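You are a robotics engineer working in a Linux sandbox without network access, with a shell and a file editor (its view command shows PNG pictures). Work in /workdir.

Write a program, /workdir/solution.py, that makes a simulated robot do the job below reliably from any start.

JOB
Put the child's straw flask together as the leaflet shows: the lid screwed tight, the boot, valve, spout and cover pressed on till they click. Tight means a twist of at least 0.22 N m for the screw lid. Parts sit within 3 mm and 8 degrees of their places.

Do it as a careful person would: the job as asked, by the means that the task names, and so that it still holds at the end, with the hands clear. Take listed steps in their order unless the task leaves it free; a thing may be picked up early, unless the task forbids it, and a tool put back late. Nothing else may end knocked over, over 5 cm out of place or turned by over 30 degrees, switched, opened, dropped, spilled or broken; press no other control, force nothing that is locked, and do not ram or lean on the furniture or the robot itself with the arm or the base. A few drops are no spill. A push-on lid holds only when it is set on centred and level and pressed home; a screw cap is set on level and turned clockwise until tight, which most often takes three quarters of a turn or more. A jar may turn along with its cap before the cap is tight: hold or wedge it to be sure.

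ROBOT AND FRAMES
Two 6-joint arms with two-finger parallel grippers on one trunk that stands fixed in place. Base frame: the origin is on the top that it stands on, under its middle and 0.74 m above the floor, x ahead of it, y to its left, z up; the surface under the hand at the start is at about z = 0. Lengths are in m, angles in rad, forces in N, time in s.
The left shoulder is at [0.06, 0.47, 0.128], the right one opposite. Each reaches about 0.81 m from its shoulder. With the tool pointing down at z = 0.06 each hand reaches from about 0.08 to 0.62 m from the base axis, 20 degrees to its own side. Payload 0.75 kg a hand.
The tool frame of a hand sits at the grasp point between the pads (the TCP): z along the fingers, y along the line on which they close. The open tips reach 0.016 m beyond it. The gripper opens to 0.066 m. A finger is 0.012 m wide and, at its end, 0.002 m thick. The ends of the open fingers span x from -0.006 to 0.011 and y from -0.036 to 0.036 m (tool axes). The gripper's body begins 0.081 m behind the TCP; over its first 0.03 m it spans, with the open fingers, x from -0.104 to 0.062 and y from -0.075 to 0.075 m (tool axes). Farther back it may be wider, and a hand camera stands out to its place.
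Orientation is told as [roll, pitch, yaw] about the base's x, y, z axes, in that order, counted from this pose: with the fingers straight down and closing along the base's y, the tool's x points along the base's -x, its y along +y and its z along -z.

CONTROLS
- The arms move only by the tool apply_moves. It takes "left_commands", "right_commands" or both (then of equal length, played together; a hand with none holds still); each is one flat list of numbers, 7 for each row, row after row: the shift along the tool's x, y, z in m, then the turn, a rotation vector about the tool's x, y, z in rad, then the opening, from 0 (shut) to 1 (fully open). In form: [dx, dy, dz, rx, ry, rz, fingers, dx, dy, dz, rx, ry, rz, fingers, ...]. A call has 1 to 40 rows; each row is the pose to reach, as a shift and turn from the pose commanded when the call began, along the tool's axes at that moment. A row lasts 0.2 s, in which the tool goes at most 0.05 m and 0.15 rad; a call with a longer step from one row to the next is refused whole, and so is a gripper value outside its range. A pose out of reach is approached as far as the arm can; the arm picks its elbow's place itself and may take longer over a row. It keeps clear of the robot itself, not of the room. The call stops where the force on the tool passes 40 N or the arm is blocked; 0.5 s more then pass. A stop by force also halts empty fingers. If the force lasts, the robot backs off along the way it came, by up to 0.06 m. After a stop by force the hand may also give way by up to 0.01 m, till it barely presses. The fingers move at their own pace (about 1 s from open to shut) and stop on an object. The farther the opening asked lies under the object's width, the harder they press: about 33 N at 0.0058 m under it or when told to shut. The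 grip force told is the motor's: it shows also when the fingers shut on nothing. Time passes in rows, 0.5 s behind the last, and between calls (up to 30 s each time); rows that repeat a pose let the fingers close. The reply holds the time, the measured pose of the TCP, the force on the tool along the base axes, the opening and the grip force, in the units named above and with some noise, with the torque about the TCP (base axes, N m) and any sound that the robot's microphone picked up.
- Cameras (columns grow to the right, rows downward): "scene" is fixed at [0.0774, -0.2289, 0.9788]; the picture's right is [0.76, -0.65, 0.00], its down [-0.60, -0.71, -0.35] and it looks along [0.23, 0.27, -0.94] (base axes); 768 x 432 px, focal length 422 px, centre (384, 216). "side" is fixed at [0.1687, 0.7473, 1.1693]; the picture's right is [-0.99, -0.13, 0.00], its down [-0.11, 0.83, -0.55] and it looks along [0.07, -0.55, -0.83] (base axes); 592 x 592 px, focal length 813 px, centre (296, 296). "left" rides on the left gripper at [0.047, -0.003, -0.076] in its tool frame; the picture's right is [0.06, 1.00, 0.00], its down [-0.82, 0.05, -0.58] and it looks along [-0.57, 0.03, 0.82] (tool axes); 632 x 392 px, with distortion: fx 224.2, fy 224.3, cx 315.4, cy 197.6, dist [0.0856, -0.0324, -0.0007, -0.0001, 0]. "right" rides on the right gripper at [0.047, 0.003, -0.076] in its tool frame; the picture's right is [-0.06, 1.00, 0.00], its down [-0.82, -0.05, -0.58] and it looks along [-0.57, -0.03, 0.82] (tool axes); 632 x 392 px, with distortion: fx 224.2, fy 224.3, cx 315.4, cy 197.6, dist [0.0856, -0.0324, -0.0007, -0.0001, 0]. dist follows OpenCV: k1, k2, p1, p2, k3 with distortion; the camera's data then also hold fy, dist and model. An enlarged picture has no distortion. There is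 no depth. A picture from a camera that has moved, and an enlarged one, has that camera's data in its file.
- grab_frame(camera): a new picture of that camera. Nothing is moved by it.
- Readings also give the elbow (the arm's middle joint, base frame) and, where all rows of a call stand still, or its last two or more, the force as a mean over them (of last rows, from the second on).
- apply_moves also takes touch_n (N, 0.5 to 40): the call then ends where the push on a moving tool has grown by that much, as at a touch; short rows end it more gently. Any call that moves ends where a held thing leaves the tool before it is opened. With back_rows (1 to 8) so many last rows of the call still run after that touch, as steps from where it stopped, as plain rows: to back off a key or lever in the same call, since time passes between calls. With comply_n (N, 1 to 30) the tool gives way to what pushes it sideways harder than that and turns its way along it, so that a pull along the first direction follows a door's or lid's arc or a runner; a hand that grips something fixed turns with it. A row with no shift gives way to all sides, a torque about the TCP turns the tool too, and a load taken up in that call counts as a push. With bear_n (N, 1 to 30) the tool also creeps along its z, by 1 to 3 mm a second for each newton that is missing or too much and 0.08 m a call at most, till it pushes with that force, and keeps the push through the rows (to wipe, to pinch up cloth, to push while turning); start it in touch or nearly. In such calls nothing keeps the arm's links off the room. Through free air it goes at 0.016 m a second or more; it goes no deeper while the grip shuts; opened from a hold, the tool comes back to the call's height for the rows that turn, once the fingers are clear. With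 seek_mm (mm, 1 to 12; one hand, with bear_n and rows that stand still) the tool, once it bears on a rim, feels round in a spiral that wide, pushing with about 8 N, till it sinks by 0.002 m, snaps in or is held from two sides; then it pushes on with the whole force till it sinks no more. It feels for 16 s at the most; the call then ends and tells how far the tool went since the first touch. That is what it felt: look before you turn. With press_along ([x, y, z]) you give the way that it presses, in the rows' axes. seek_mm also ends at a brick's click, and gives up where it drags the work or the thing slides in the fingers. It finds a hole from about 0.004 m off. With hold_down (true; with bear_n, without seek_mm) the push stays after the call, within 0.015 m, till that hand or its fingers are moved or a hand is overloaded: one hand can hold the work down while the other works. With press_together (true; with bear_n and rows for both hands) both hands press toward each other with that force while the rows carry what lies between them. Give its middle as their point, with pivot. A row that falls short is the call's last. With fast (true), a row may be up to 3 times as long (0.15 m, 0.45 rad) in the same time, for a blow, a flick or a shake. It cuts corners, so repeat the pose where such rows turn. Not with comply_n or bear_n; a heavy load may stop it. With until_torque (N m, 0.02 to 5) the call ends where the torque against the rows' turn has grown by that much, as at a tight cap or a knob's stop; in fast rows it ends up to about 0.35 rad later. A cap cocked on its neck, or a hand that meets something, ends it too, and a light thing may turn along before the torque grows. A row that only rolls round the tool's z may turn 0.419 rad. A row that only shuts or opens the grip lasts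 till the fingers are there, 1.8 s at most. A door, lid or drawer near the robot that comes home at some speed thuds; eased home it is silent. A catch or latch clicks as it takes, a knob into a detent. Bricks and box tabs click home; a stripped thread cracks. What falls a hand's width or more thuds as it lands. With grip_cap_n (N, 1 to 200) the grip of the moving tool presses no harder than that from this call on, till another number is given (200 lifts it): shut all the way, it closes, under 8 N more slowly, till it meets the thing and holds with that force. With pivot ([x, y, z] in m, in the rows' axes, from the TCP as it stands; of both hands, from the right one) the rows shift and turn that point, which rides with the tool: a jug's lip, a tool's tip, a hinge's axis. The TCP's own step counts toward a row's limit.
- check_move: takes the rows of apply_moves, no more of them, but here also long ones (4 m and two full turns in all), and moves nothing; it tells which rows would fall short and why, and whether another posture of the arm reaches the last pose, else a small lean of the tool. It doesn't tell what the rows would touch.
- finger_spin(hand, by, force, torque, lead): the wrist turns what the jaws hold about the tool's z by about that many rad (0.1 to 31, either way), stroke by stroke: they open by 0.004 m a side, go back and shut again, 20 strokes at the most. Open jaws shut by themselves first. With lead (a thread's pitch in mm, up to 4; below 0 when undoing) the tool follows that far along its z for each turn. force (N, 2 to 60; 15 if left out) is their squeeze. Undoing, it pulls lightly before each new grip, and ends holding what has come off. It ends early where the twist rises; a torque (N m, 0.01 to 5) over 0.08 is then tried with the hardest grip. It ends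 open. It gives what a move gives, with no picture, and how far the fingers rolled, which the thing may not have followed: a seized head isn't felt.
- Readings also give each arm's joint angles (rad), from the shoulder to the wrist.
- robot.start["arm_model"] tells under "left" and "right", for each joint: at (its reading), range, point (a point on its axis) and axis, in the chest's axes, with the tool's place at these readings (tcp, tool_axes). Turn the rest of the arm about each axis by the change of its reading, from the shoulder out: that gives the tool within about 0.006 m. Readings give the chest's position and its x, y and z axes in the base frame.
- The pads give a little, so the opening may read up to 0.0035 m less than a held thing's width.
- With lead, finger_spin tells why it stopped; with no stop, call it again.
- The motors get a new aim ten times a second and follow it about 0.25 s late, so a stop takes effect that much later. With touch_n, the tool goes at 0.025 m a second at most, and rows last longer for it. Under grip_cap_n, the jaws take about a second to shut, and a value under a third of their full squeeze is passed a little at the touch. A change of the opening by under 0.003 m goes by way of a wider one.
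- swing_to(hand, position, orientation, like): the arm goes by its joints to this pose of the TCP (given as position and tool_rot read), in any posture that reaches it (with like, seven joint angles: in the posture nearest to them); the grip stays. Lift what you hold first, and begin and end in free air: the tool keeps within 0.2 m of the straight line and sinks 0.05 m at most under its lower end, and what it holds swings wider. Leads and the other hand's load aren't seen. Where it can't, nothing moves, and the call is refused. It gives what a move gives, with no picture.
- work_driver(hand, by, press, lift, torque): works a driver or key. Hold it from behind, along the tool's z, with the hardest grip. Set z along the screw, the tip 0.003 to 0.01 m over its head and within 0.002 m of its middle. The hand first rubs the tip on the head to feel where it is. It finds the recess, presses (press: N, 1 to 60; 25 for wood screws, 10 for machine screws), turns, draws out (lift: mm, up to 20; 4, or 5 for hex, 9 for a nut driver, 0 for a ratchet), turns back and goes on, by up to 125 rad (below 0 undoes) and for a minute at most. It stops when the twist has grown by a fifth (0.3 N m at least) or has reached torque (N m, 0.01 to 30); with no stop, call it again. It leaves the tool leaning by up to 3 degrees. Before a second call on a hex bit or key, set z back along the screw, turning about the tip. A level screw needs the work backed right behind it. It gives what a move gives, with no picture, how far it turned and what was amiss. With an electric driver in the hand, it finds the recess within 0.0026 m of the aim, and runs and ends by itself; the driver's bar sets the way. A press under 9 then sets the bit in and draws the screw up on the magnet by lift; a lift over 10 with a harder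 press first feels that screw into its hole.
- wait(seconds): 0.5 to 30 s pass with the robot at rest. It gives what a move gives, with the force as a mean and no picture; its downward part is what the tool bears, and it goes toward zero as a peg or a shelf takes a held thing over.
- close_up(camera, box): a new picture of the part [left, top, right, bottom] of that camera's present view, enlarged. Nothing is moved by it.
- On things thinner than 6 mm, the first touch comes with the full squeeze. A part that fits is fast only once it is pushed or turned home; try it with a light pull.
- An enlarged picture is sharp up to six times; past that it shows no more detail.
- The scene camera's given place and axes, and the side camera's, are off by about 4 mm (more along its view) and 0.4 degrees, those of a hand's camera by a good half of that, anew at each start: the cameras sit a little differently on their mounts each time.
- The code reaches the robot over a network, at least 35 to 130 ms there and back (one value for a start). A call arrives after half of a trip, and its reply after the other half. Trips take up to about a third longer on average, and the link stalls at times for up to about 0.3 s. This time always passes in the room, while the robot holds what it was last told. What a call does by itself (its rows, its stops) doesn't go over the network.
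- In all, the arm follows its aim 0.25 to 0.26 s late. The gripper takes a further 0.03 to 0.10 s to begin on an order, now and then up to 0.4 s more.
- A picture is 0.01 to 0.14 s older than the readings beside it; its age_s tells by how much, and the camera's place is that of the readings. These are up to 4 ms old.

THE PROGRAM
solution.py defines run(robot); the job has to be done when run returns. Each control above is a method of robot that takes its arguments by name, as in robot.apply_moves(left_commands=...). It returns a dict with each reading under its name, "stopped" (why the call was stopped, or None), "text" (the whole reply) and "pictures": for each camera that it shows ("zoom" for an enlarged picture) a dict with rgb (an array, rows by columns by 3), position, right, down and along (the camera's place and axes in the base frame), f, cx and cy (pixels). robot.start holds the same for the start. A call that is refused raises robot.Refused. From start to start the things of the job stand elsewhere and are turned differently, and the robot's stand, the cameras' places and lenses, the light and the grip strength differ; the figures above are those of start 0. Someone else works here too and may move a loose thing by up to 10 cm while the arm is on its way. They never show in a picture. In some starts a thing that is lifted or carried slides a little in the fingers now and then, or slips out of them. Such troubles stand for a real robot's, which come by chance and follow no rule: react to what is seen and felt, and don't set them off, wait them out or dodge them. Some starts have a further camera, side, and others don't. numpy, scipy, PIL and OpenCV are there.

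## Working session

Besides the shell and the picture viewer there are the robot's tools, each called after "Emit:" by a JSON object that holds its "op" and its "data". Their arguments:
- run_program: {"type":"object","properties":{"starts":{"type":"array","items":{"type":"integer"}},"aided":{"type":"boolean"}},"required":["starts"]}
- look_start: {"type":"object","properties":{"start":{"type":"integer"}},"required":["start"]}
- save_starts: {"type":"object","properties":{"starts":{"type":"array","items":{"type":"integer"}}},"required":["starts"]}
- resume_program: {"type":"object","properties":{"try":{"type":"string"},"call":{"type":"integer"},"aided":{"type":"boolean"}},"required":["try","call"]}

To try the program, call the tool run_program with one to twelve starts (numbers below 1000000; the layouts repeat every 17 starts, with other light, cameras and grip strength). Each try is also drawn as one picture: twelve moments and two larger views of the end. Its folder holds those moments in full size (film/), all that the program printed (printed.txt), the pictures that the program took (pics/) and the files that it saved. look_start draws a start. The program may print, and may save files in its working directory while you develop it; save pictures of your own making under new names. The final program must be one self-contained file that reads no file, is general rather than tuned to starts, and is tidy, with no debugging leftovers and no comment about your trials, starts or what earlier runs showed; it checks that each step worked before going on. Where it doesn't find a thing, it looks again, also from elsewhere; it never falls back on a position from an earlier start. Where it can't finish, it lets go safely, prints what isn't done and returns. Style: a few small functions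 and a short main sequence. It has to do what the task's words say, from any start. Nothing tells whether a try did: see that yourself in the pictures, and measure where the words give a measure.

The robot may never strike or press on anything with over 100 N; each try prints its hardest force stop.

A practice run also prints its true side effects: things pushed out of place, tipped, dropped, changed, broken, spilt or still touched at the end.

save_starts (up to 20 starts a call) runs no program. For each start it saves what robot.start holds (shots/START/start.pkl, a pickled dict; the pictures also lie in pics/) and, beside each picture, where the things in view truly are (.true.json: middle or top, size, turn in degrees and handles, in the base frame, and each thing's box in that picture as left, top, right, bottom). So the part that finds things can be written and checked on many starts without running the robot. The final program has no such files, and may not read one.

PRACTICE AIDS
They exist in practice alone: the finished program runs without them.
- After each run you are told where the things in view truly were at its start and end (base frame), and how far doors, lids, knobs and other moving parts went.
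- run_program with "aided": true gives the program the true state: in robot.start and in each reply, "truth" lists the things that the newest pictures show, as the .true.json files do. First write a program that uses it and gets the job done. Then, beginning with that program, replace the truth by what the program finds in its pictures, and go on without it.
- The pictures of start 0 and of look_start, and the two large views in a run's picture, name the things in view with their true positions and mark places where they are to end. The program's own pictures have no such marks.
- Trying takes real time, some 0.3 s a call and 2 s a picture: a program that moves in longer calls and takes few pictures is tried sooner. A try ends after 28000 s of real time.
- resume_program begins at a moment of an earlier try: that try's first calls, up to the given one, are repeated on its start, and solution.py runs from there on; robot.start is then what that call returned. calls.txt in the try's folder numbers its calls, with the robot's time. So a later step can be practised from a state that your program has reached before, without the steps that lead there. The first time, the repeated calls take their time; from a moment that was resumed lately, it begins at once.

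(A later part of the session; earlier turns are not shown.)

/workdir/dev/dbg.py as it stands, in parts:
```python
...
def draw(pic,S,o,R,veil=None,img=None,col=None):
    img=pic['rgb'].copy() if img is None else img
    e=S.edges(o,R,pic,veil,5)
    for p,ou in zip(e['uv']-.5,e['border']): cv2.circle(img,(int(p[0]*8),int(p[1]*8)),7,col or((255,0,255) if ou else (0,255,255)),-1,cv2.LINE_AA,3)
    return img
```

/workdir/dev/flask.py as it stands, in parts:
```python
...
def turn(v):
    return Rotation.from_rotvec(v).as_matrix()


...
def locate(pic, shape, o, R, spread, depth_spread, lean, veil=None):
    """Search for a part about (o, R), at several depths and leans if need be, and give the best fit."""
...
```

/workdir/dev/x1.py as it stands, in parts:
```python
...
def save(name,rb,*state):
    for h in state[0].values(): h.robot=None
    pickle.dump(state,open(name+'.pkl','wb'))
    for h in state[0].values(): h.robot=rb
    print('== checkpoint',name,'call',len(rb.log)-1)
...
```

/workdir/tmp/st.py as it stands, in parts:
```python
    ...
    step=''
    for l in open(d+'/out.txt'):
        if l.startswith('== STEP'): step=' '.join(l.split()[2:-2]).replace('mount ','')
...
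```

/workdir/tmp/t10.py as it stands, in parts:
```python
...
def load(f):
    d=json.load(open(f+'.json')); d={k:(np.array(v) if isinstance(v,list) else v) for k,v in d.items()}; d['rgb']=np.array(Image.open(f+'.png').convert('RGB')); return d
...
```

```bash
cd /workdir && ls runs/031_start121/v | head -50 | tr '\n' ' '; rm -f tmp/a.png; python3 mont.py tmp/a.png 3 0.9 runs/031_start121/v/0{19,20,21,22,23,24}.jpg; cat mont.py | head -20; cat dev/dbg.py
```

```text
001.jpg 002.jpg 003.jpg 004.jpg 005.jpg 006.jpg 007.jpg 008.jpg 009.jpg 010.jpg 011.jpg 012.jpg 013.jpg 014.jpg 015.jpg 016.jpg 017.jpg 018.jpg 019.jpg 019.pkl 020.jpg 020.pkl 021.jpg 022.jpg 022.pkl 023.jpg 023.pkl 024.jpg 025.jpg 026.jpg 027.jpg 028.jpg 029.jpg 030.jpg 031.jpg 032.jpg 033.jpg 034.jpg 035.jpg 036.jpg 037.jpg 038.jpg 039.jpg 040.jpg 041.jpg 042.jpg 042.pkl 043.jpg 043.pkl 044.jpg import sys
from PIL import Image, ImageDraw
def mont(out, files, cols=2, scale=1.0, label=True):
    ims=[Image.open(f).convert('RGB') if isinstance(f,str) else f for f in files]
    ims=[im.resize((int(im.width*scale),int(im.height*scale)),Image.LANCZOS) for im in ims]
    w=max(i.width for i in ims);h=max(i.height for i in ims)
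    rows=(len(ims)+cols-1)//cols
    W=Image.new('RGB',(w*cols,h*rows))
    d=ImageDraw.Draw(W)
    for i,im in enumerate(ims):
        W.paste(im,((i%cols)*w,(i//cols)*h))
        if label and isinstance(files[i],str): d.text(((i%cols)*w+3,(i//cols)*h+3),files[i].split('/')[-1],fill=(255,0,255))
    W.save(out)
if __name__=='__main__':
    mont(sys.argv[1],sys.argv[4:],int(sys.argv[2]),float(sys.argv[3]))
import numpy as np,cv2
from PIL import Image
def draw(pic,S,o,R,veil=None,img=None,col=None):
    img=pic['rgb'].copy() if img is None else img
    e=S.edges(o,R,pic,veil,5)
    for p,ou in zip(e['uv']-.5,e['border']): cv2.circle(img,(int(p[0]*8),int(p[1]*8)),7,col or((255,0,255) if ou else (0,255,255)),-1,cv2.LINE_AA,3)
    return img
```

View /workdir/tmp/a.png

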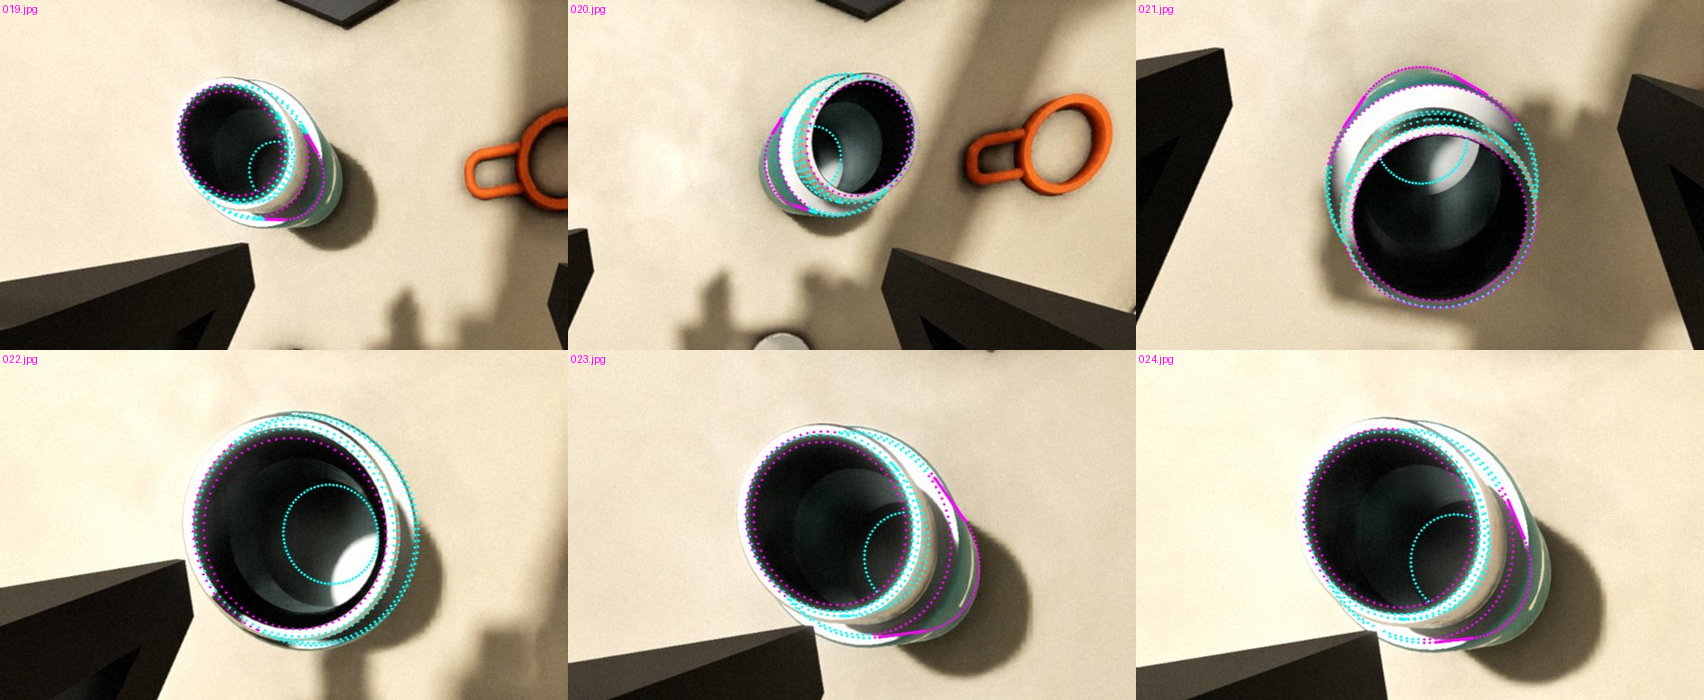

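```bash
cd /workdir && export OMP_NUM_THREADS=1 OPENBLAS_NUM_THREADS=1 && cat > tmp/g1.py <<'E'
import sys,pickle,time; sys.path.insert(0,'/workdir/dev')
import numpy as np, flask as F
from dbg import draw
from PIL import Image
rng=np.random.default_rng(0)
for f in sys.argv[1:]:
    pic,shape,o,R,spread,ds,lean,veil=pickle.load(open(f,'rb'))
    t=time.process_time(); res=F.locate(pic,shape,o,R,spread,ds,lean,veil); 
    print(f,'spread %.0f ds %.0f lean %.3f'%(spread*1e3,ds*1e3,lean),'now %.2f'%res[0],((res[1]-o)*1e3).round(1),(np.cross(R[:,2],res[2][:,2])*1e3).round(0),'%.1fs'%(time.process_time()-t))
    top=res[1]+res[2][:,2]*shape.height; eye=pic['position']; out=[]
    for i in range(60):
        Rr=F.turn(np.r_[rng.normal(0,.06,2),0])@R; tp=eye+(top-eye)*rng.uniform(.85,1.1)
        r=F.fit(pic,shape,tp-Rr[:,2]*shape.height,Rr,.1,veil); out.append(r)
    out.sort(key=lambda r:-r[0])
    for r in out[:3]: print('    %.2f'%r[0],((r[1]-o)*1e3).round(1),(np.cross(R[:,2],r[2][:,2])*1e3).round(0),'top',((r[1]+r[2][:,2]*shape.height-o-R[:,2]*shape.height)*1e3).round(1))
    print('    n good',sum(r[0]>out[0][0]-.05 for r in out))
    Image.fromarray(draw(pic,shape,out[0][1],out[0][2],veil)).save('tmp/g_%s.png'%f[-7:-4])
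E
python3 tmp/g1.py runs/031_start121/v/0{19,20,22,23,42,43}.pkl; rm -f tmp/a.png; python3 mont.py tmp/a.png 3 0.9 tmp/g_0{19,20,22,23,42,43}.png
```

```text
runs/031_start121/v/019.pkl spread 43 ds 12 lean 0.059 now 0.68 [-29.3  -0.8 -21.5] [-32.  89.   0.] 1.7s
    0.69 [-29.4  -0.8 -21.5] [-31.  89.   0.] top [-19.1   2.8 -22. ]
    0.68 [-29.3  -0.8 -21.4] [-31.  89.   0.] top [-19.    2.8 -21.9]
    0.66 [-29.3  -0.8 -21.4] [-31.  89.   0.] top [-19.    2.8 -21.9]
    n good 5
runs/031_start121/v/020.pkl spread 43 ds 12 lean 0.059 now 0.67 [-12.4  11.9  -3.2] [50.  9.  0.] 1.6s
    0.84 [-14.7   6.3  -0.9] [-4. 36.  0.] top [-10.5   6.8  -1. ]
    0.84 [-14.7   6.3  -0.5] [-4. 36.  0.] top [-10.5   6.7  -0.6]
    0.84 [-14.7   6.3  -1.1] [-4. 36.  0.] top [-10.5   6.8  -1.2]
    n good 12
runs/031_start121/v/022.pkl spread 12 ds 3 lean 0.012 now 0.49 [ 2.7 -0.7 -1.6] [-11.  11.   0.] 0.7s
    0.86 [ 1.7 -4.7  4.8] [-53.  17.   0.] top [3.6 1.5 4.6]
    0.85 [ 1.3 -4.6  4.8] [-53.  20.   0.] top [3.6 1.5 4.6]
    0.83 [ 1.7 -4.7  4.8] [-53.  17.   0.] top [3.6 1.5 4.6]
    n good 3
runs/031_start121/v/023.pkl spread 15 ds 3 lean 0.012 now 0.49 [ -0.2  -4.9 -10. ] [-35.  -1.  -0.] 0.8s
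    0.59 [ -6.9  -9.4 -16.7] [-75.  34.   0.] top [ -2.9  -0.7 -17. ]
    0.59 [ 2.2 -7.5 -1.5] [-62.   9.  -0.] top [ 3.2 -0.3 -1.7]
    0.58 [ 2.2 -7.5 -1.3] [-61.   9.  -0.] top [ 3.3 -0.4 -1.5]
    n good 4
runs/031_start121/v/042.pkl spread 23 ds 4 lean 0.014 now 0.48 [ -6.2  -4.2 -12.8] [-3. 18.  0.] 0.7s
    0.64 [-1.3 -9.7 -2.5] [-58.  10.   0.] top [-0.1 -2.9 -2.7]
    0.62 [-1.3 -9.7 -2.7] [-59.  10.   0.] top [-0.2 -2.9 -2.9]
    0.58 [-0.9 -9.9 -1.1] [-56.  10.   0.] top [ 0.3 -3.4 -1.2]
    n good 2
runs/031_start121/v/043.pkl spread 22 ds 4 lean 0.013 now 0.69 [-3.2 -2.8  1.3] [-8. 10.  0.] 0.8s
    0.92 [-5.5 -7.7  2.8] [-49.  27.   0.] top [-2.4 -2.1  2.6]
    0.72 [-5.4 -7.9 -0.2] [-52.  29.   0.] top [-2.1 -1.8 -0.4]
    0.72 [-5.4 -7.9  0.1] [-52.  28.   0.] top [-2.1 -1.9 -0.1]
    n good 1
```

View /workdir/tmp/a.png

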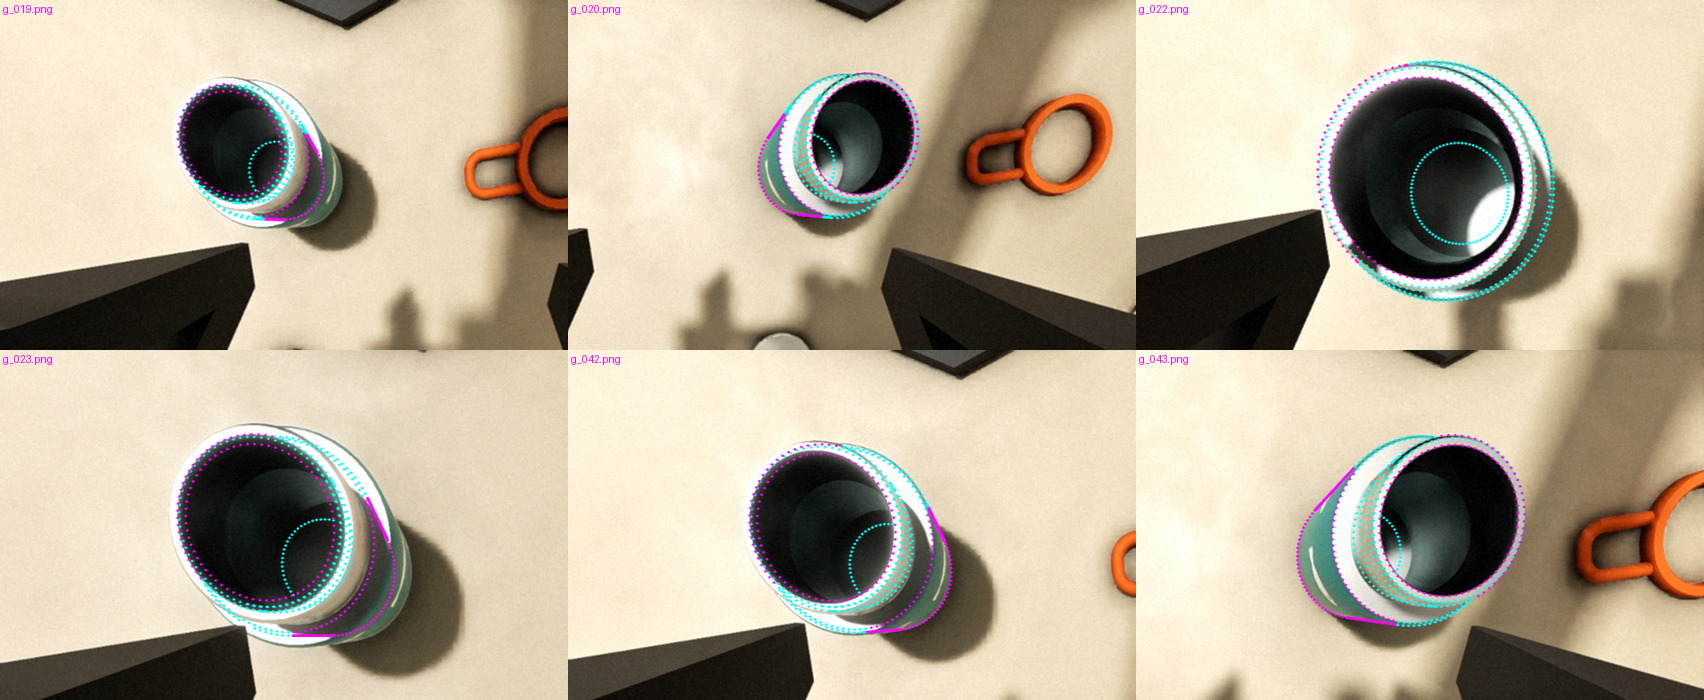

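```bash
cd /workdir && grep -H -E "chi (2[5-9]|[3-9][0-9]|[0-9]{3,})\." runs/0{28,29,30,31}_*/out.txt | sed 's/runs\///; s/\/out.txt//' | grep -v start121 | cut -c1-130; python3 tmp/st.py 031 | head -40; cat tmp/st.py
```

```text
028_start103: look#33 c91 l stack 0.77 [-10.7,-0.9,0.3,0.5,3.1] s8 chi 108.8
028_start103: look#34 c93 l stack 0.91 [-10.9,-1.6,0.5,-0.7,2.2] s4 chi 460.5
028_start103: look#35 c95 l stack 0.87 [-12.1,-0.5,0.0,0.4,5.0] s7 chi 164.7
028_start103: look#46 c113 l stack 0.80 [-10.4,-1.2,0.6,1.2,4.5] s8 chi 103.9
028_start103: look#47 c115 l stack 0.90 [-11.2,-2.1,-0.3,-1.9,0.2] s4 chi 486.1
028_start103: look#48 c117 l stack 0.86 [-11.6,-0.4,0.1,-0.1,5.7] s7 chi 146.3
028_start103: look#62 c151 l stack 0.79 [-6.5,0.6,0.5,3.2,6.3] s8 chi 47.7
028_start103: look#63 c153 l stack 0.90 [-6.7,-0.7,0.1,-1.7,0.3] s4 chi 195.7
028_start103: look#64 c155 l stack 0.87 [-5.5,0.2,-0.1,0.7,4.2] s7 chi 37.8
028_start104: look#60 c112 l seal 0.77 [-5.5,-37.3,-45.9,-12.1,22.0] s26 chi 26.3
028_start105: look#33 c113 r seal 0.66 [0.8,1.5,-2.7,1.2,4.3] s4 chi 32.3
028_start108: look#57 c250 r stack 0.65 [-2.3,0.8,-2.5,2.8,20.6] s5 chi 50.4
029_start103: look#63 c252 r stack 0.68 [-6.9,6.1,9.9,21.8,4.7] s14 chi 32.8
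029_start103: look#65 c255 r stack 0.65 [-9.5,11.2,-11.8,24.5,5.8] s14 chi 58.4
029_start11: look#67 c236 r stack 0.76 [1.4,1.2,0.4,7.4,-11.2] s4 chi 39.1
029_start110: look#47 c152 r stack 0.72 [1.9,-0.4,5.8,32.6,5.5] s14 chi 37.4
029_start4: look#68 c239 r straw 0.97 [5.1,2.8,-2.6,-3.2,-20.6] s6 chi 32.7
029_start6: chi 33.2
029_start6: look#60 c235 r stack 0.62 [-3.1,1.1,-12.1,2.1,7.1] s5 chi 224.2
031_start120: look#83 c200 r stack 0.64 [-4.6,2.8,-8.1,6.8,-2.4] s15 chi 33.1
031_start120: look#142 c420 r valve 0.79 [-0.9,0.4,-5.6,-31.7,-32.8] s5 chi 34.6
031_start122: look#104 c248 r stack 0.71 [0.3,-2.7,-5.9,-13.3,4.2] s19 chi 29.0
031_start122: look#117 c342 r stack 0.69 [3.5,1.7,-3.3,13.0,-24.8] s14 chi 36.4
031_start122: look#148 c439 r spout 0.99 [-1.1,-1.7,4.2,323.9,-63.0] s19 chi 27.3
031_start122: look#150 c443 r spout 0.98 [1.5,-1.1,4.7,43.7,-3.4] s5 chi 35.9
031_start122: look#151 c445 r spout 0.99 [1.4,-0.9,4.8,44.2,-3.4] s5 chi 36.9
031_start123: chi 42.9
031_start126: look#34 c113 r stack 0.65 [-4.3,2.2,-7.5,6.3,1.3] s15 chi 31.9
031_start126: look#40 c140 r seal 0.74 [0.1,-2.1,1.5,-29.9,-2.2] s4 chi 25.1
031_start126: look#41 c142 r seal 0.89 [-0.2,-2.7,2.1,3.2,0.2] s4 chi 38.4
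031_start126: look#42 c144 r seal 0.69 [-0.1,-2.1,1.8,17.2,-21.4] s4 chi 48.4
031_start126: look#81 c265 r stack 0.84 [-0.8,2.6,0.6,14.2,7.2] s4 chi 50.7
031_start126: look#82 c267 r stack 0.76 [1.0,1.6,0.0,8.6,-11.2] s4 chi 38.4
031_start127: look#87 c294 r stack 0.67 [-1.6,4.0,-2.3,22.9,15.8] s15 chi 28.8
031_start128: look#105 c241 r straw 0.93 [14.9,15.9,-16.1,38.2,-57.7] s21 chi 30.2
031_start129: look#61 c185 r stack 0.64 [-0.9,1.1,2.3,32.1,-15.8] s14 chi 34.5
hold cover                 n= 27 med 0.99 low: 0.84(127#121) 0.86(127#118) 0.86(127#124) 0.92(127#123) 0.92(130#118) 0.95(131#142)
hold flask                 n= 30 med 0.93 low: 0.72(131#40) 0.83(126#21) 0.83(129#18) 0.83(129#21) 0.85(126#24) 0.87(125#19)
hold lid                   n= 42 med 0.90 low: 0.77(129#57) 0.81(129#60) 0.83(124#56) 0.83(130#66) 0.85(123#63) 0.85(130#63)
hold ring                  n= 47 med 0.83 low: 0.52(125#51) 0.54(125#48) 0.59(125#44) 0.68(125#46) 0.69(125#54) 0.72(124#33)
hold seal                  n= 45 med 0.78 low: 0.43(128#58) 0.64(122#94) 0.65(128#61) 0.66(128#63) 0.67(128#56) 0.68(122#100)
hold spout                 n= 24 med 0.97 low: 0.95(120#163) 0.95(120#166) 0.95(126#117) 0.95(127#106) 0.96(122#162) 0.96(124#101)
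hold stack @flask          n= 10 med 0.91 low: 0.84(124#18) 0.88(130#18) 0.90(121#18) 0.90(127#15) 0.91(120#18) 0.91(129#15)
hold stack @spout          n=  1 med 0.81 low: 0.81(122#147)
hold straw                 n= 51 med 0.96 low: 0.00(131#107) 0.36(131#91) 0.41(131#100) 0.43(131#97) 0.44(131#93) 0.46(131#98)
hold valve                 n= 25 med 0.98 low: 0.89(120#140) 0.95(120#156) 0.95(122#134) 0.96(124#82) 0.96(127#96) 0.97(122#131)
look cover                 n= 66 med 0.95 low: 0.08(130#113) 0.23(130#111) 0.27(130#112) 0.61(127#116) 0.63(127#126) 0.65(127#153)
look flask                 n= 69 med 0.88 low: 0.46(121#68) 0.48(121#42) 0.49(121#22) 0.49(121#23) 0.49(121#88) 0.49(121#91)
look lid                   n= 34 med 0.87 low: 0.58(130#60) 0.82(127#68) 0.82(129#55) 0.83(120#97) 0.83(123#53) 0.84(121#14)
look ring                  n= 42 med 0.85 low: 0.15(120#50) 0.20(120#51) 0.21(120#49) 0.64(125#56) 0.75(125#55) 0.79(130#25)
look seal                  n= 40 med 0.85 low: 0.69(126#42) 0.74(126#40) 0.74(126#49) 0.75(126#39) 0.77(128#33) 0.78(120#89)
look spout                 n= 39 med 0.98 low: 0.92(128#138) 0.93(126#112) 0.94(128#98) 0.95(123#94) 0.95(131#133) 0.96(120#161)
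look stack @cover          n= 21 med 0.85 low: 0.74(126#122) 0.77(122#167) 0.79(120#171) 0.80(127#120) 0.80(131#144) 0.82(123#116)
look stack @find_lid_peg   n= 23 med 0.84 low: 0.69(122#117) 0.74(126#80) 0.75(127#82) 0.76(126#82) 0.77(130#77) 0.81(124#69)
look stack @flask          n= 47 med 0.86 low: 0.79(131#46) 0.81(120#16) 0.83(124#17) 0.84(123#30) 0.84(127#46) 0.85(121#16)
look stack @lid            n= 32 med 0.77 low: 0.57(129#59) 0.61(120#99) 0.64(129#61) 0.65(125#77) 0.67(122#105) 0.70(120#100)
look stack @ring           n= 40 med 0.86 low: 0.64(120#83) 0.64(130#31) 0.65(126#34) 0.73(125#61) 0.74(123#39) 0.74(123#42)
look stack @screw_lid      n= 60 med 0.81 low: 0.59(123#74) 0.67(129#68) 0.69(126#78) 0.73(126#76) 0.73(130#74) 0.74(120#106)
look stack @seal           n= 44 med 0.77 low: 0.02(128#70) 0.03(128#139) 0.04(128#68) 0.28(128#67) 0.28(128#69) 0.62(128#60)
look stack @spout          n= 33 med 0.81 low: 0.75(122#146) 0.76(120#164) 0.76(122#145) 0.76(126#103) 0.76(129#103) 0.77(122#161)
look stack @straw          n= 52 med 0.84 low: 0.67(127#87) 0.77(131#109) 0.77(131#114) 0.78(130#82) 0.79(120#117) 0.79(131#103)
look stack @valve          n= 33 med 0.82 low: 0.63(130#91) 0.76(123#93) 0.78(120#157) 0.78(126#96) 0.79(124#83) 0.79(124#92)
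look straw                 n= 27 med 0.97 low: 0.85(128#118) 0.85(128#151) 0.88(131#118) 0.89(124#71) 0.90(125#106) 0.91(123#79)
look valve                 n= 42 med 0.97 low: 0.39(120#143) 0.67(120#136) 0.72(120#138) 0.76(120#144) 0.79(120#137) 0.79(120#142)
import sys,glob,re,collections,numpy as np
D=collections.defaultdict(list); S=collections.defaultdict(list)
for d in sorted(sum([glob.glob('runs/%s_*'%r) for r in sys.argv[1:]],[])):
    step=''
    for l in open(d+'/out.txt'):
        if l.startswith('== STEP'): step=' '.join(l.split()[2:-2]).replace('mount ','')
        for m in re.finditer(r'(look|hold)#(\d+) c\d+ (\w) (\w+) ([\d.]+)',l):
            k=m[1]+' '+m[4]+(' @'+step if m[4]=='stack' else ''); D[k].append((float(m[5]),d[-3:]+'#'+m[2]))
for k in sorted(D):
    v=sorted(D[k]); print('%-26s n=%3d med %.2f low:'%(k,len(v),np.median([a for a,_ in v])),' '.join('%.2f(%s)'%x for x in v[:6]))
```

```bash
cd /workdir && awk '/STEP mount seal/,/STEP screw_lid/' runs/031_start122/out.txt | cut -c1-200 | grep -v settle | head -70
```

```text
== STEP mount seal c169 t=248
 look#71 c172 l seal 0.95 [-7.2,3.6,2.3,4.6,6.9] s25 chi 2.3
 look#72 c174 l seal 0.87 [0.7,1.0,-0.2,4.2,-2.6] s8 chi 1.7
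 SHUT c180 left seal [421.0,185.0,0.0] pitch 0.30 q6 1.3 F[-1.4, 1.6, 6.2] T[0.07, 0.12, 0.0] open 40.8 grip 30  
 hold#73 c183 l seal 0.90 [-0.2,0.7,-0.2,19.5,-15.0] s12
 look#74 c191 r seal 0.88 [5.6,-2.0,0.9,11.2,11.2] s17 chi 4.7
 look#75 c193 r seal 0.85 [0.2,0.6,0.1,-4.1,-2.0] s4 chi 2.9
 SHUT c197 right seal [125.0,-123.0,0.0] pitch 0.00 q6 -0.0 F[-0.6, 0.0, 5.9] T[0.11, -0.07, -0.01] open 40.8 grip 30  
 hold#76 c199 r seal 0.83 [-0.2,0.6,0.1,-5.5,-0.2] s12
 look#77 c200 r stack 0.80 [-0.6,0.5,0.3,-3.7,-4.5] s14 chi 1.1
## DROPPED seal c201 [0.3145, -0.1923, 0.1678] thud
the right arm was stopped: the held thing left the tool
!! TROUBLE c202 ['attempt:1825', 'mount:1686', 'set_on:1639', '<genexpr>:1639', 'line_up:1590', 'study:1550', 'hooked:12', 'travel:1011', 'follow:646']
   truth boot(267,-178,0) ring(267,-177,94) seal(249,-107,0 TILT180) straw(386,-318,5) flask(267,-178,4) lid(87,-20,0) valve(212,44,0) spout(308,-301,0) cover(330,-455,0)
 spot#78 c209 scene stack 0.90/0.90 at [272.0,-181.0] dz -4 up 1.0
 spot#79 c210 scene seal 0.85/0.85 at [272.0,-181.0] dz 28 up 1.0
 spot#80 c211 scene seal 0.79/0.79 at [255.0,-114.0] dz 1 up 1.0
 spot#81 c212 scene seal 0.85/0.41 at [92.0,-29.0] dz 166 up 1.0
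 spot#82 c213 scene seal 0.37/0.20 at [313.0,-306.0] dz -90 up 1.0
 spot#83 c214 scene seal 0.70/0.70 at [283.0,-206.0] dz 59 up 1.0
 spot#84 c215 scene lid 0.08/-0.22 at [154.0,-1.0] dz -44 up 1.0
 spot#85 c216 scene lid 0.84/0.84 at [93.0,-25.0] dz -0 up 1.0
 spot#86 c217 scene lid 0.54/0.15 at [629.0,348.0] dz -147 up 0.0
 spot#87 c218 scene lid 0.58/0.49 at [633.0,350.0] dz -9 up 1.0
 spot#88 c219 scene lid 0.63/0.10 at [-118.0,-7.0] dz 17 up 0.0
 spot#89 c220 scene straw 0.97/0.97 at [391.0,-325.0] dz -50 up 1.0
 spot#90 c221 scene valve 0.92/0.92 at [217.0,38.0] dz -4 up 1.0
 spot#91 c222 scene spout 0.95/0.95 at [314.0,-307.0] dz -6 up 1.0
 spot#92 c223 scene cover 0.98/0.98 at [335.0,-461.0] dz 2 up 1.0
 look#93 c225 r stack 0.82 [0.6,3.1,-0.5,-2.1,-2.9] s19 chi 0.7
 hold#94 c226 r seal 0.64 [-1.1,-3.1,-0.9,117.6,-51.8] s8
  sits seal [-1.5 -4.  -1.5] 7.4
 look#95 c228 r stack 0.87 [-0.3,-0.3,-0.4,-1.6,-0.2] s5 chi 0.9
 hold#96 c229 r seal 0.68 [-1.7,-0.8,-1.8,26.4,-126.4] s8
  sits seal [-3.  -1.1 -1.8] 7.4
 look#97 c231 r stack 0.86 [0.5,-0.2,0.2,-0.3,1.1] s5 chi 1.2
 hold#98 c232 r seal 0.70 [0.6,-1.5,-2.0,102.2,77.2] s8
  sits seal [ 1.5 -2.7 -1.8] 7.4
 look#99 c234 r stack 0.84 [-0.1,-0.1,-0.1,-1.3,-0.2] s4 chi 0.6
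 hold#100 c235 r seal 0.68 [-0.5,-0.3,-3.2,0.5,3.1] s8
  sits seal [-0.9 -0.3 -2.1] 0.2
   truth seal(249,-107,0 TILT180) flask(267,-178,4)
== STEP mount lid c236 t=367
 look#101 c238 r lid 0.91 [0.1,2.3,-0.8,-4.6,2.8] s19 chi 1.2
 look#102 c240 r lid 0.90 [-0.3,-0.3,-0.1,2.0,5.3] s4 chi 1.6
 SHUT c245 right lid [93.0,-23.0,-0.0] pitch 0.31 q6 0.9 F[0.2, -2.3, 4.0] T[-0.05, 0.09, 0.01] open 54.5 grip 30  
 hold#103 c247 r lid 0.90 [0.2,-0.5,-0.4,-7.0,8.2] s12
 look#104 c248 r stack 0.71 [0.3,-2.7,-5.9,-13.3,4.2] s19 chi 29.0
 look#105 c250 r stack 0.67 [-0.3,-0.6,0.0,-1.5,1.1] s19 chi 0.1
 look#106 c252 r stack 0.72 [-0.1,0.2,-0.2,-2.7,0.6] s5 chi 0.8
 hold#107 c254 r lid 0.89 [-0.1,0.6,-0.7,0.5,-0.5] s12
 lower c256 0.117 [-0.2,-0.3,-0.3] F[0.6, 0.1, 3.7] T[-0.11, 0.09, 0.04] open 54.5 grip 29  
 lower c257 0.112 [0.3,0.3,-0.2] F[2.1, 0.7, 4.8] T[-0.12, 0.12, 0.04] open 54.5 grip 30  
 look#108 c261 r stack 0.75 [0.3,0.6,1.8,0.9,-2.1] s14 chi 0.7
 hold#109 c262 r lid 0.89 [0.2,-0.1,-0.9,6.6,-1.6] s8
  sits lid [ 0.1 -0.3 -0.8] 0.4
   truth flask(267,-177,4) lid(267,-177,112)
== STEP screw_lid c263 t=409
```

```bash
cd /workdir && awk '/STEP mount cover/,0' runs/031_start127/out.txt | cut -c1-200 | grep -v "spot#.*scene" | head -90
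```

```text
== STEP mount cover c362 t=681
 look#108 c364 r cover 0.98 [0.8,4.0,-0.3,-3.2,0.1] s19 chi 0.8
 look#109 c366 r cover 0.96 [0.2,0.1,-0.0,-0.4,0.0] s4 chi 0.3
  settle x3 last [-0.8,-0.4,-1.1]
 SHUT c369 right cover [135.0,-192.0,-0.0] pitch 0.00 q6 1.2 F[0.4, -0.3, 7.6] T[0.0, 0.02, 0.04] open 54.4 grip 33 snap 
 hold#110 c371 r cover 0.98 [-0.0,0.1,-0.1,-2.0,-2.5] s12
 look#111 c372 r stack 0.85 [0.4,0.2,0.1,-0.7,-2.8] s14 chi 0.3
## DROPPED cover c373 [0.2516, -0.0722, 0.2363] thud
the right arm was stopped: the held thing left the tool
!! TROUBLE c374 ['attempt:1825', 'mount:1686', 'set_on:1639', '<genexpr>:1639', 'line_up:1590', 'study:1550', 'hooked:12', 'travel:1011', 'follow:646']
   truth boot(191,-71,0) ring(191,-71,94) seal(191,-72,112) straw(191,-71,21) flask(191,-71,4) lid(191,-71,106) valve(179,-83,137) spout(191,-71,137) cover(163,52,0 TILT180)
 look#115 c385 r cover 0.80 [1.3,6.0,2.1,8.7,-21.8] s19 chi 8.1
 look#116 c387 r cover 0.61 [0.1,0.3,0.7,-0.5,5.3] s4 look#117 c389 r cover 0.78 [0.1,-0.1,1.2,-0.1,1.4] s4 chi 4.6
  settle x5 last [-0.7,-0.2,-0.0]
 SHUT c394 right cover [161.0,48.0,1.0] pitch 0.01 q6 -0.1 F[0.2, 2.0, 5.5] T[-0.04, 0.12, -0.01] open 54.7 grip 33  
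 hold#118 c396 r cover 0.86 [0.7,-0.0,-1.1,5.9,-2.0] s12
 look#119 c397 r stack 0.85 [-0.7,-1.4,-0.6,-3.0,-1.2] s19 chi 0.7
 look#120 c399 r stack 0.80 [0.3,-0.1,0.3,1.4,3.1] s5 chi 1.6
 hold#121 c401 r cover 0.84 [-0.1,-1.0,-0.6,-12.7,13.2] s12
the right arm was stopped: stopped in row 3 (right hand): the force on the tool passed its limit at 40 N (the readings are from after the stop); the commanded pose is now the measured one
  settle x5 last [0.7,-0.2,0.9]
!! TROUBLE c406 ['attempt:1825', 'mount:1686', 'set_on:1639', '<genexpr>:1639', 'lower:1607', 'glide:656', 'follow:646']
   truth boot(191,-71,0) ring(192,-70,94) seal(192,-70,112) straw(192,-70,21) flask(192,-70,4) lid(192,-69,105) valve(179,-81,137) spout(192,-69,137) cover(191,-71,169 TILT178)
 hold#123 c413 r cover 0.92 [-0.1,-0.5,20.8,14.9,-7.6] s12
 hold#124 c415 r cover 0.86 [-0.2,-0.6,-1.7,-0.5,9.8] s12
  settle x2 last [0.9,0.2,-1.5]
 look#125 c421 r cover 0.78 [-2.8,0.6,2.7,15.5,-17.8] s17 chi 10.1
 look#126 c423 r cover 0.63 [-0.4,-0.1,0.9,-1.8,-1.7] s4 look#127 c425 r cover 0.71 [-0.5,0.1,1.6,-3.8,-1.8] s4 look#128 c427 r cover 0.72 [-0.4,-0.4,2.5,-2.2,-3.7] s4 spot#129 c429 right cover 0.72/0
 spot#130 c430 right cover 0.80/0.80 at [237.0,-320.0] dz 1 up 1.0
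 spot#131 c431 right cover 0.41/0.38 at [253.0,-311.0] dz 1 up 0.0
 spot#132 c432 right cover 0.44/0.41 at [225.0,-344.0] dz 3 up 0.0
 spot#133 c433 right cover 0.78/0.58 at [582.0,-92.0] dz -25 up 0.0
the cover is not where it was
!! TROUBLE c433 ['attempt:1825', 'mount:1685', 'fetch:1530', 'pick:1451', 'close_on:1441', 'approach:1424']
   truth boot(192,-71,0) ring(192,-71,94) seal(192,-71,112) straw(192,-70,21) flask(192,-70,4) lid(192,-70,106) valve(179,-82,137) spout(192,-70,137) cover(240,-313,0 TILT180)
 look#134 c436 r cover 0.82 [-0.6,-0.2,1.8,0.5,0.9] s33 chi 3.2
 look#135 c438 r cover 0.67 [-0.4,-0.2,1.0,-0.0,-0.6] s4 look#136 c440 r cover 0.71 [-0.4,-0.4,1.7,-3.7,-2.0] s4 look#137 c442 r cover 0.71 [-0.4,-0.5,2.0,-0.8,-3.0] s4 spot#138 c444 right cover 0.74/
 spot#139 c445 right cover 0.73/0.73 at [237.0,-320.0] dz 1 up 1.0
 spot#140 c446 right cover 0.50/0.47 at [247.0,-304.0] dz -10 up 0.0
 spot#141 c447 right cover 0.45/0.42 at [230.0,-346.0] dz 4 up 0.0
 spot#142 c448 right cover 0.79/0.59 at [549.0,-117.0] dz -21 up 0.0
the cover is not where it was
!! TROUBLE c448 ['attempt:1825', 'mount:1685', 'fetch:1530', 'pick:1451', 'close_on:1441', 'approach:1424']
   truth boot(192,-71,0) ring(192,-71,94) seal(192,-71,112) straw(192,-70,21) flask(192,-70,4) lid(192,-70,106) valve(179,-82,137) spout(192,-70,137) cover(240,-313,0 TILT180)
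 look#143 c451 r cover 0.85 [-0.4,-0.3,0.7,-0.1,0.9] s33 chi 0.6
 look#144 c453 r cover 0.66 [0.1,0.2,0.6,-1.5,0.0] s4 look#145 c455 r cover 0.67 [-0.1,-0.1,1.3,-3.9,-1.0] s4 look#146 c457 r cover 0.73 [-0.2,-0.4,1.7,-1.7,-3.3] s4 spot#147 c459 right cover 0.73/0.7
 spot#148 c460 right cover 0.75/0.75 at [236.0,-321.0] dz 1 up 1.0
 spot#149 c461 right cover 0.52/0.49 at [247.0,-305.0] dz -11 up 0.0
 spot#150 c462 right cover 0.45/0.42 at [224.0,-344.0] dz -0 up 0.0
 spot#151 c463 right cover 0.77/0.56 at [549.0,-119.0] dz -21 up 0.0
the cover is not where it was
!! TROUBLE c463 ['attempt:1825', 'mount:1685', 'fetch:1530', 'pick:1451', 'close_on:1441', 'approach:1424']
   truth boot(192,-71,0) ring(192,-71,94) seal(192,-71,112) straw(192,-70,21) flask(192,-70,4) lid(192,-70,106) valve(179,-82,137) spout(192,-70,137) cover(240,-313,0 TILT180)
 look#152 c466 r cover 0.81 [-0.8,-0.4,1.4,-0.8,0.2] s33 chi 2.1
 look#153 c468 r cover 0.65 [-0.3,-0.3,0.7,-0.4,-2.0] s4 look#154 c470 r cover 0.70 [-0.2,-0.2,1.2,-4.0,-0.8] s4 look#155 c472 r cover 0.71 [-0.4,-0.4,1.9,-1.3,-3.4] s4 spot#156 c474 right cover 0.75/
 spot#157 c475 right cover 0.76/0.76 at [236.0,-320.0] dz 1 up 1.0
 spot#158 c476 right cover 0.54/0.50 at [247.0,-305.0] dz -11 up 0.0
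 spot#159 c477 right cover 0.52/0.49 at [230.0,-346.0] dz 2 up 0.0
 spot#160 c478 right cover 0.77/0.57 at [551.0,-117.0] dz -22 up 0.0
the cover is not where it was
!! TROUBLE c478 ['attempt:1825', 'mount:1685', 'fetch:1530', 'pick:1451', 'close_on:1441', 'approach:1424']
   truth boot(192,-71,0) ring(192,-71,94) seal(192,-71,112) straw(192,-70,21) flask(192,-70,4) lid(192,-70,106) valve(179,-82,137) spout(192,-70,137) cover(240,-313,0 TILT180)
 look#161 c481 r cover 0.76 [-0.2,-0.1,0.8,-0.3,-0.1] s33 chi 0.7
 look#162 c483 r cover 0.65 [-0.2,-0.2,0.5,0.3,-3.8] s4 look#163 c485 r cover 0.70 [-0.2,-0.2,1.5,-4.4,-0.6] s5 look#164 c487 r cover 0.73 [-0.4,-0.2,1.9,-2.5,-6.8] s4 spot#165 c489 right cover 0.75/0
 spot#166 c490 right cover 0.79/0.79 at [236.0,-320.0] dz 0 up 1.0
 spot#167 c491 right cover 0.52/0.49 at [246.0,-305.0] dz -11 up 0.0
 spot#168 c492 right cover 0.50/0.47 at [223.0,-344.0] dz 3 up 0.0
 spot#169 c493 right cover 0.78/0.57 at [548.0,-119.0] dz -22 up 0.0
the cover is not where it was
!! TROUBLE c493 ['attempt:1825', 'mount:1685', 'fetch:1530', 'pick:1451', 'close_on:1441', 'approach:1424']
   truth boot(192,-71,0) ring(192,-71,94) seal(192,-71,112) straw(192,-70,21) flask(192,-70,4) lid(192,-70,106) valve(179,-82,137) spout(192,-70,137) cover(240,-313,0 TILT180)
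 look#170 c496 r cover 0.84 [-0.2,0.0,0.6,-0.7,0.8] s33 chi 0.5
 look#171 c498 r cover 0.71 [-0.0,-0.1,0.3,7.4,-18.8] s4 look#172 c500 r cover 0.73 [-0.2,-0.2,1.4,-9.7,-8.0] s5 look#173 c502 r cover 0.71 [-0.4,-0.7,1.6,-1.8,-3.3] s4 spot#174 c504 right cover 0.77/
 spot#175 c505 right cover 0.73/0.73 at [236.0,-321.0] dz 1 up 1.0
 spot#176 c506 right cover 0.50/0.47 at [247.0,-305.0] dz -10 up 0.0
 spot#177 c507 right cover 0.47/0.44 at [223.0,-344.0] dz 2 up 0.0
 spot#178 c508 right cover 0.78/0.57 at [549.0,-118.0] dz -23 up 0.0
the cover is not where it was
!! TROUBLE c508 ['attempt:1825', 'mount:1685', 'fetch:1530', 'pick:1451', 'close_on:1441', 'approach:1424']
   truth boot(192,-71,0) ring(192,-71,94) seal(192,-71,112) straw(192,-70,21) flask(192,-70,4) lid(192,-70,106) valve(179,-82,137) spout(192,-70,137) cover(240,-313,0 TILT180)
gave up: the cover is not where it was. Not done: mount cover
   truth flask(192,-70,4) spout(192,-70,137)
== STEP finish c510 t=933
   truth boot(192,-71,0) ring(192,-71,94) seal(192,-71,112) straw(192,-70,21) flask(192,-70,4) lid(192,-70,106) valve(179,-82,137) spout(192,-70,137) cover(240,-313,0 TILT180)
END 513 calls 1708 s real 195 cpu
```

```bash
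cd /workdir && awk '/STEP mount seal/,0' runs/031_start128/out.txt | cut -c1-200 | head -60
```

```text
== STEP mount seal c121 t=178
 look#33 c123 r seal 0.77 [-2.3,1.6,0.6,12.9,0.7] s20 chi 2.3
 look#34 c125 r seal 0.78 [-0.1,-0.0,-0.6,-0.5,-0.9] s4 chi 1.4
  settle x6 last [0.2,-0.5,1.4]
 SHUT c131 right seal [176.0,168.0,0.0] pitch 0.45 q6 -0.0 F[-0.3, -2.6, 0.0] T[0.13, 0.02, 0.02] open 39.9 grip 28  
 hold#35 c133 r seal 0.72 [1.7,-1.2,-0.1,-7.1,-2.8] s12
 look#36 c134 r stack 0.78 [1.3,-0.4,-0.9,-1.7,-5.3] s14 chi 1.4
 look#37 c136 r stack 0.72 [-0.2,1.0,-0.3,4.3,-1.3] s5 chi 2.6
## DROPPED seal c137 [0.2418, -0.1389, 0.1582] None
the right arm was stopped: the held thing left the tool
!! TROUBLE c138 ['attempt:1825', 'mount:1686', 'set_on:1639', '<genexpr>:1639', 'line_up:1593', 'hooked:12', 'travel:1011', 'follow:646']
   truth boot(240,-136,0) ring(241,-136,94) seal(243,-134,106 TILT23) straw(395,-401,5) flask(240,-136,4) lid(246,-370,0) valve(417,51,0) spout(308,-206,0) cover(82,-157,0)
 spot#38 c145 scene stack 0.82/0.82 at [239.0,-141.0] dz -0 up 1.0
 spot#39 c146 scene stack 0.81/0.81 at [240.0,-147.0] dz -0 up 1.0
 spot#40 c147 scene stack 0.29/0.11 at [67.0,-157.0] dz -98 up 1.0
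 spot#41 c148 scene stack 0.59/0.34 at [-130.0,33.0] dz 79 up 0.0
 spot#42 c149 scene stack 0.26/-0.04 at [222.0,-361.0] dz -15 up 1.0
 spot#43 c150 scene seal 0.85/0.85 at [239.0,-141.0] dz -1 up 1.0
 spot#44 c151 scene seal 0.73/0.67 at [274.0,-154.0] dz 115 up 1.0
 spot#45 c152 scene seal 0.31/0.08 at [684.0,363.0] dz -112 up 1.0
 spot#46 c153 scene seal 0.24/0.09 at [306.0,-217.0] dz -46 up 1.0
 spot#47 c154 scene seal 0.48/-0.02 at [535.0,-180.0] dz 32 up 1.0
 spot#48 c155 scene lid 0.90/0.90 at [242.0,-381.0] dz 1 up 1.0
 spot#49 c156 scene straw 0.95/0.95 at [393.0,-414.0] dz -63 up 1.0
 spot#50 c157 scene valve 0.90/0.90 at [415.0,40.0] dz -9 up 1.0
 spot#51 c158 scene spout 0.91/0.91 at [307.0,-211.0] dz -4 up 1.0
 spot#52 c159 scene cover 0.96/0.96 at [81.0,-159.0] dz -0 up 1.0
 look#53 c161 r stack 0.71 [-0.1,5.2,0.4,-4.7,6.8] s19 chi 2.9
 hold#54 c162 r seal 0.76 [4.5,2.8,6.2,176.9,-304.2] s8
  sits seal [1.6 1.8 4.3] 20.6
 look#55 c164 r stack 0.77 [0.3,-0.1,-0.4,-4.4,1.2] s5 chi 1.6
 hold#56 c165 r seal 0.67 [3.1,1.4,6.4,21.1,-218.7] s8
  sits seal [1.7 1.4 4.4] 12.7
 look#57 c167 r stack 0.77 [-0.3,-0.9,1.6,0.7,5.2] s5 chi 6.5
 hold#58 c168 r seal 0.43 [-1.5,5.7,-7.4,27.9,-117.2] s8
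 hold#59 c169 r seal 0.76 [3.7,4.0,4.2,205.0,-366.6] s20
  sits seal [-0.4  2.2  2.5] 24.8
 look#60 c171 r stack 0.62 [-0.1,0.1,-0.9,-2.4,0.6] s4 chi 2.3
 hold#61 c172 r seal 0.65 [2.9,1.3,5.4,-24.2,-159.6] s8
  sits seal [1.8 1.5 3.5] 9.3
 look#62 c174 r stack 0.72 [0.1,0.0,-0.3,-1.5,1.5] s4 chi 0.7
 hold#63 c175 r seal 0.66 [2.1,2.4,5.7,133.8,-29.1] s8
  sits seal [2.  1.6 3.8] 7.9
 look#64 c177 r seal 0.92 [2.5,0.7,0.6,93.2,-313.6] s19 chi 16.4
 look#65 c179 r seal 0.85 [-0.3,0.2,-0.2,14.8,-25.6] s4 chi 5.0
  settle x4 last [0.8,-0.3,0.0]
 SHUT c183 right seal [243.0,-138.0,118.0] pitch 0.42 q6 0.6 F[-0.7, 2.2, 3.3] T[0.1, 0.05, 0.01] open 41.6 grip 28  
 hold#66 c185 r seal 0.83 [-1.5,1.0,1.9,57.9,70.4] s12
 look#67 c186 r stack 0.28 [-33.5,0.7,0.1,29.1,13.7] s19
 look#68 c188 r stack 0.04 [-0.8,1.4,-2.5,0.6,-0.8] s19
 look#69 c190 r stack 0.28 [-35.0,0.5,5.2,22.7,14.0] s19
 look#70 c192 r stack 0.02 [27.6,1.9,23.2,0.1,0.2] s19
the flask is not where it was
!! TROUBLE c192 ['attempt:1825', 'mount:1686', 'set_on:1639', '<genexpr>:1639', 'line_up:1590', 'study:1558']
   truth boot(154,-105,-13 TILT93) ring(68,-52,-5 TILT90) seal(305,-150,170) straw(395,-401,5) flask(110,-79,-12 TILT93) lid(246,-370,0) valve(417,51,0) spout(308,-206,0) cover(79,-161,0)
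the right arm was stopped: stopped in row 27 (right hand): the held thing left the tool; the commanded pose is now the measured one
!! TROUBLE c196 ['attempt:1824', 'recover:1811', 'survey:1397', 'use:1348', 'hooked:12', 'travel:1011', 'follow:646']
   truth boot(154,-105,-13 TILT93) ring(68,-52,-5 TILT90) seal(537,-535,-9 TILT72) straw(395,-401,5) flask(110,-79,-12 TILT93) lid(246,-370,0) valve(417,51,0) spout(308,-206,0) cover(79,-161,0)
 spot#71 c202 scene stack 0.03/-0.28 at [241.0,-141.0] dz 78 up 1.0
 spot#72 c203 scene stack 0.73/0.70 at [159.0,-119.0] dz -0 up 0.0
```

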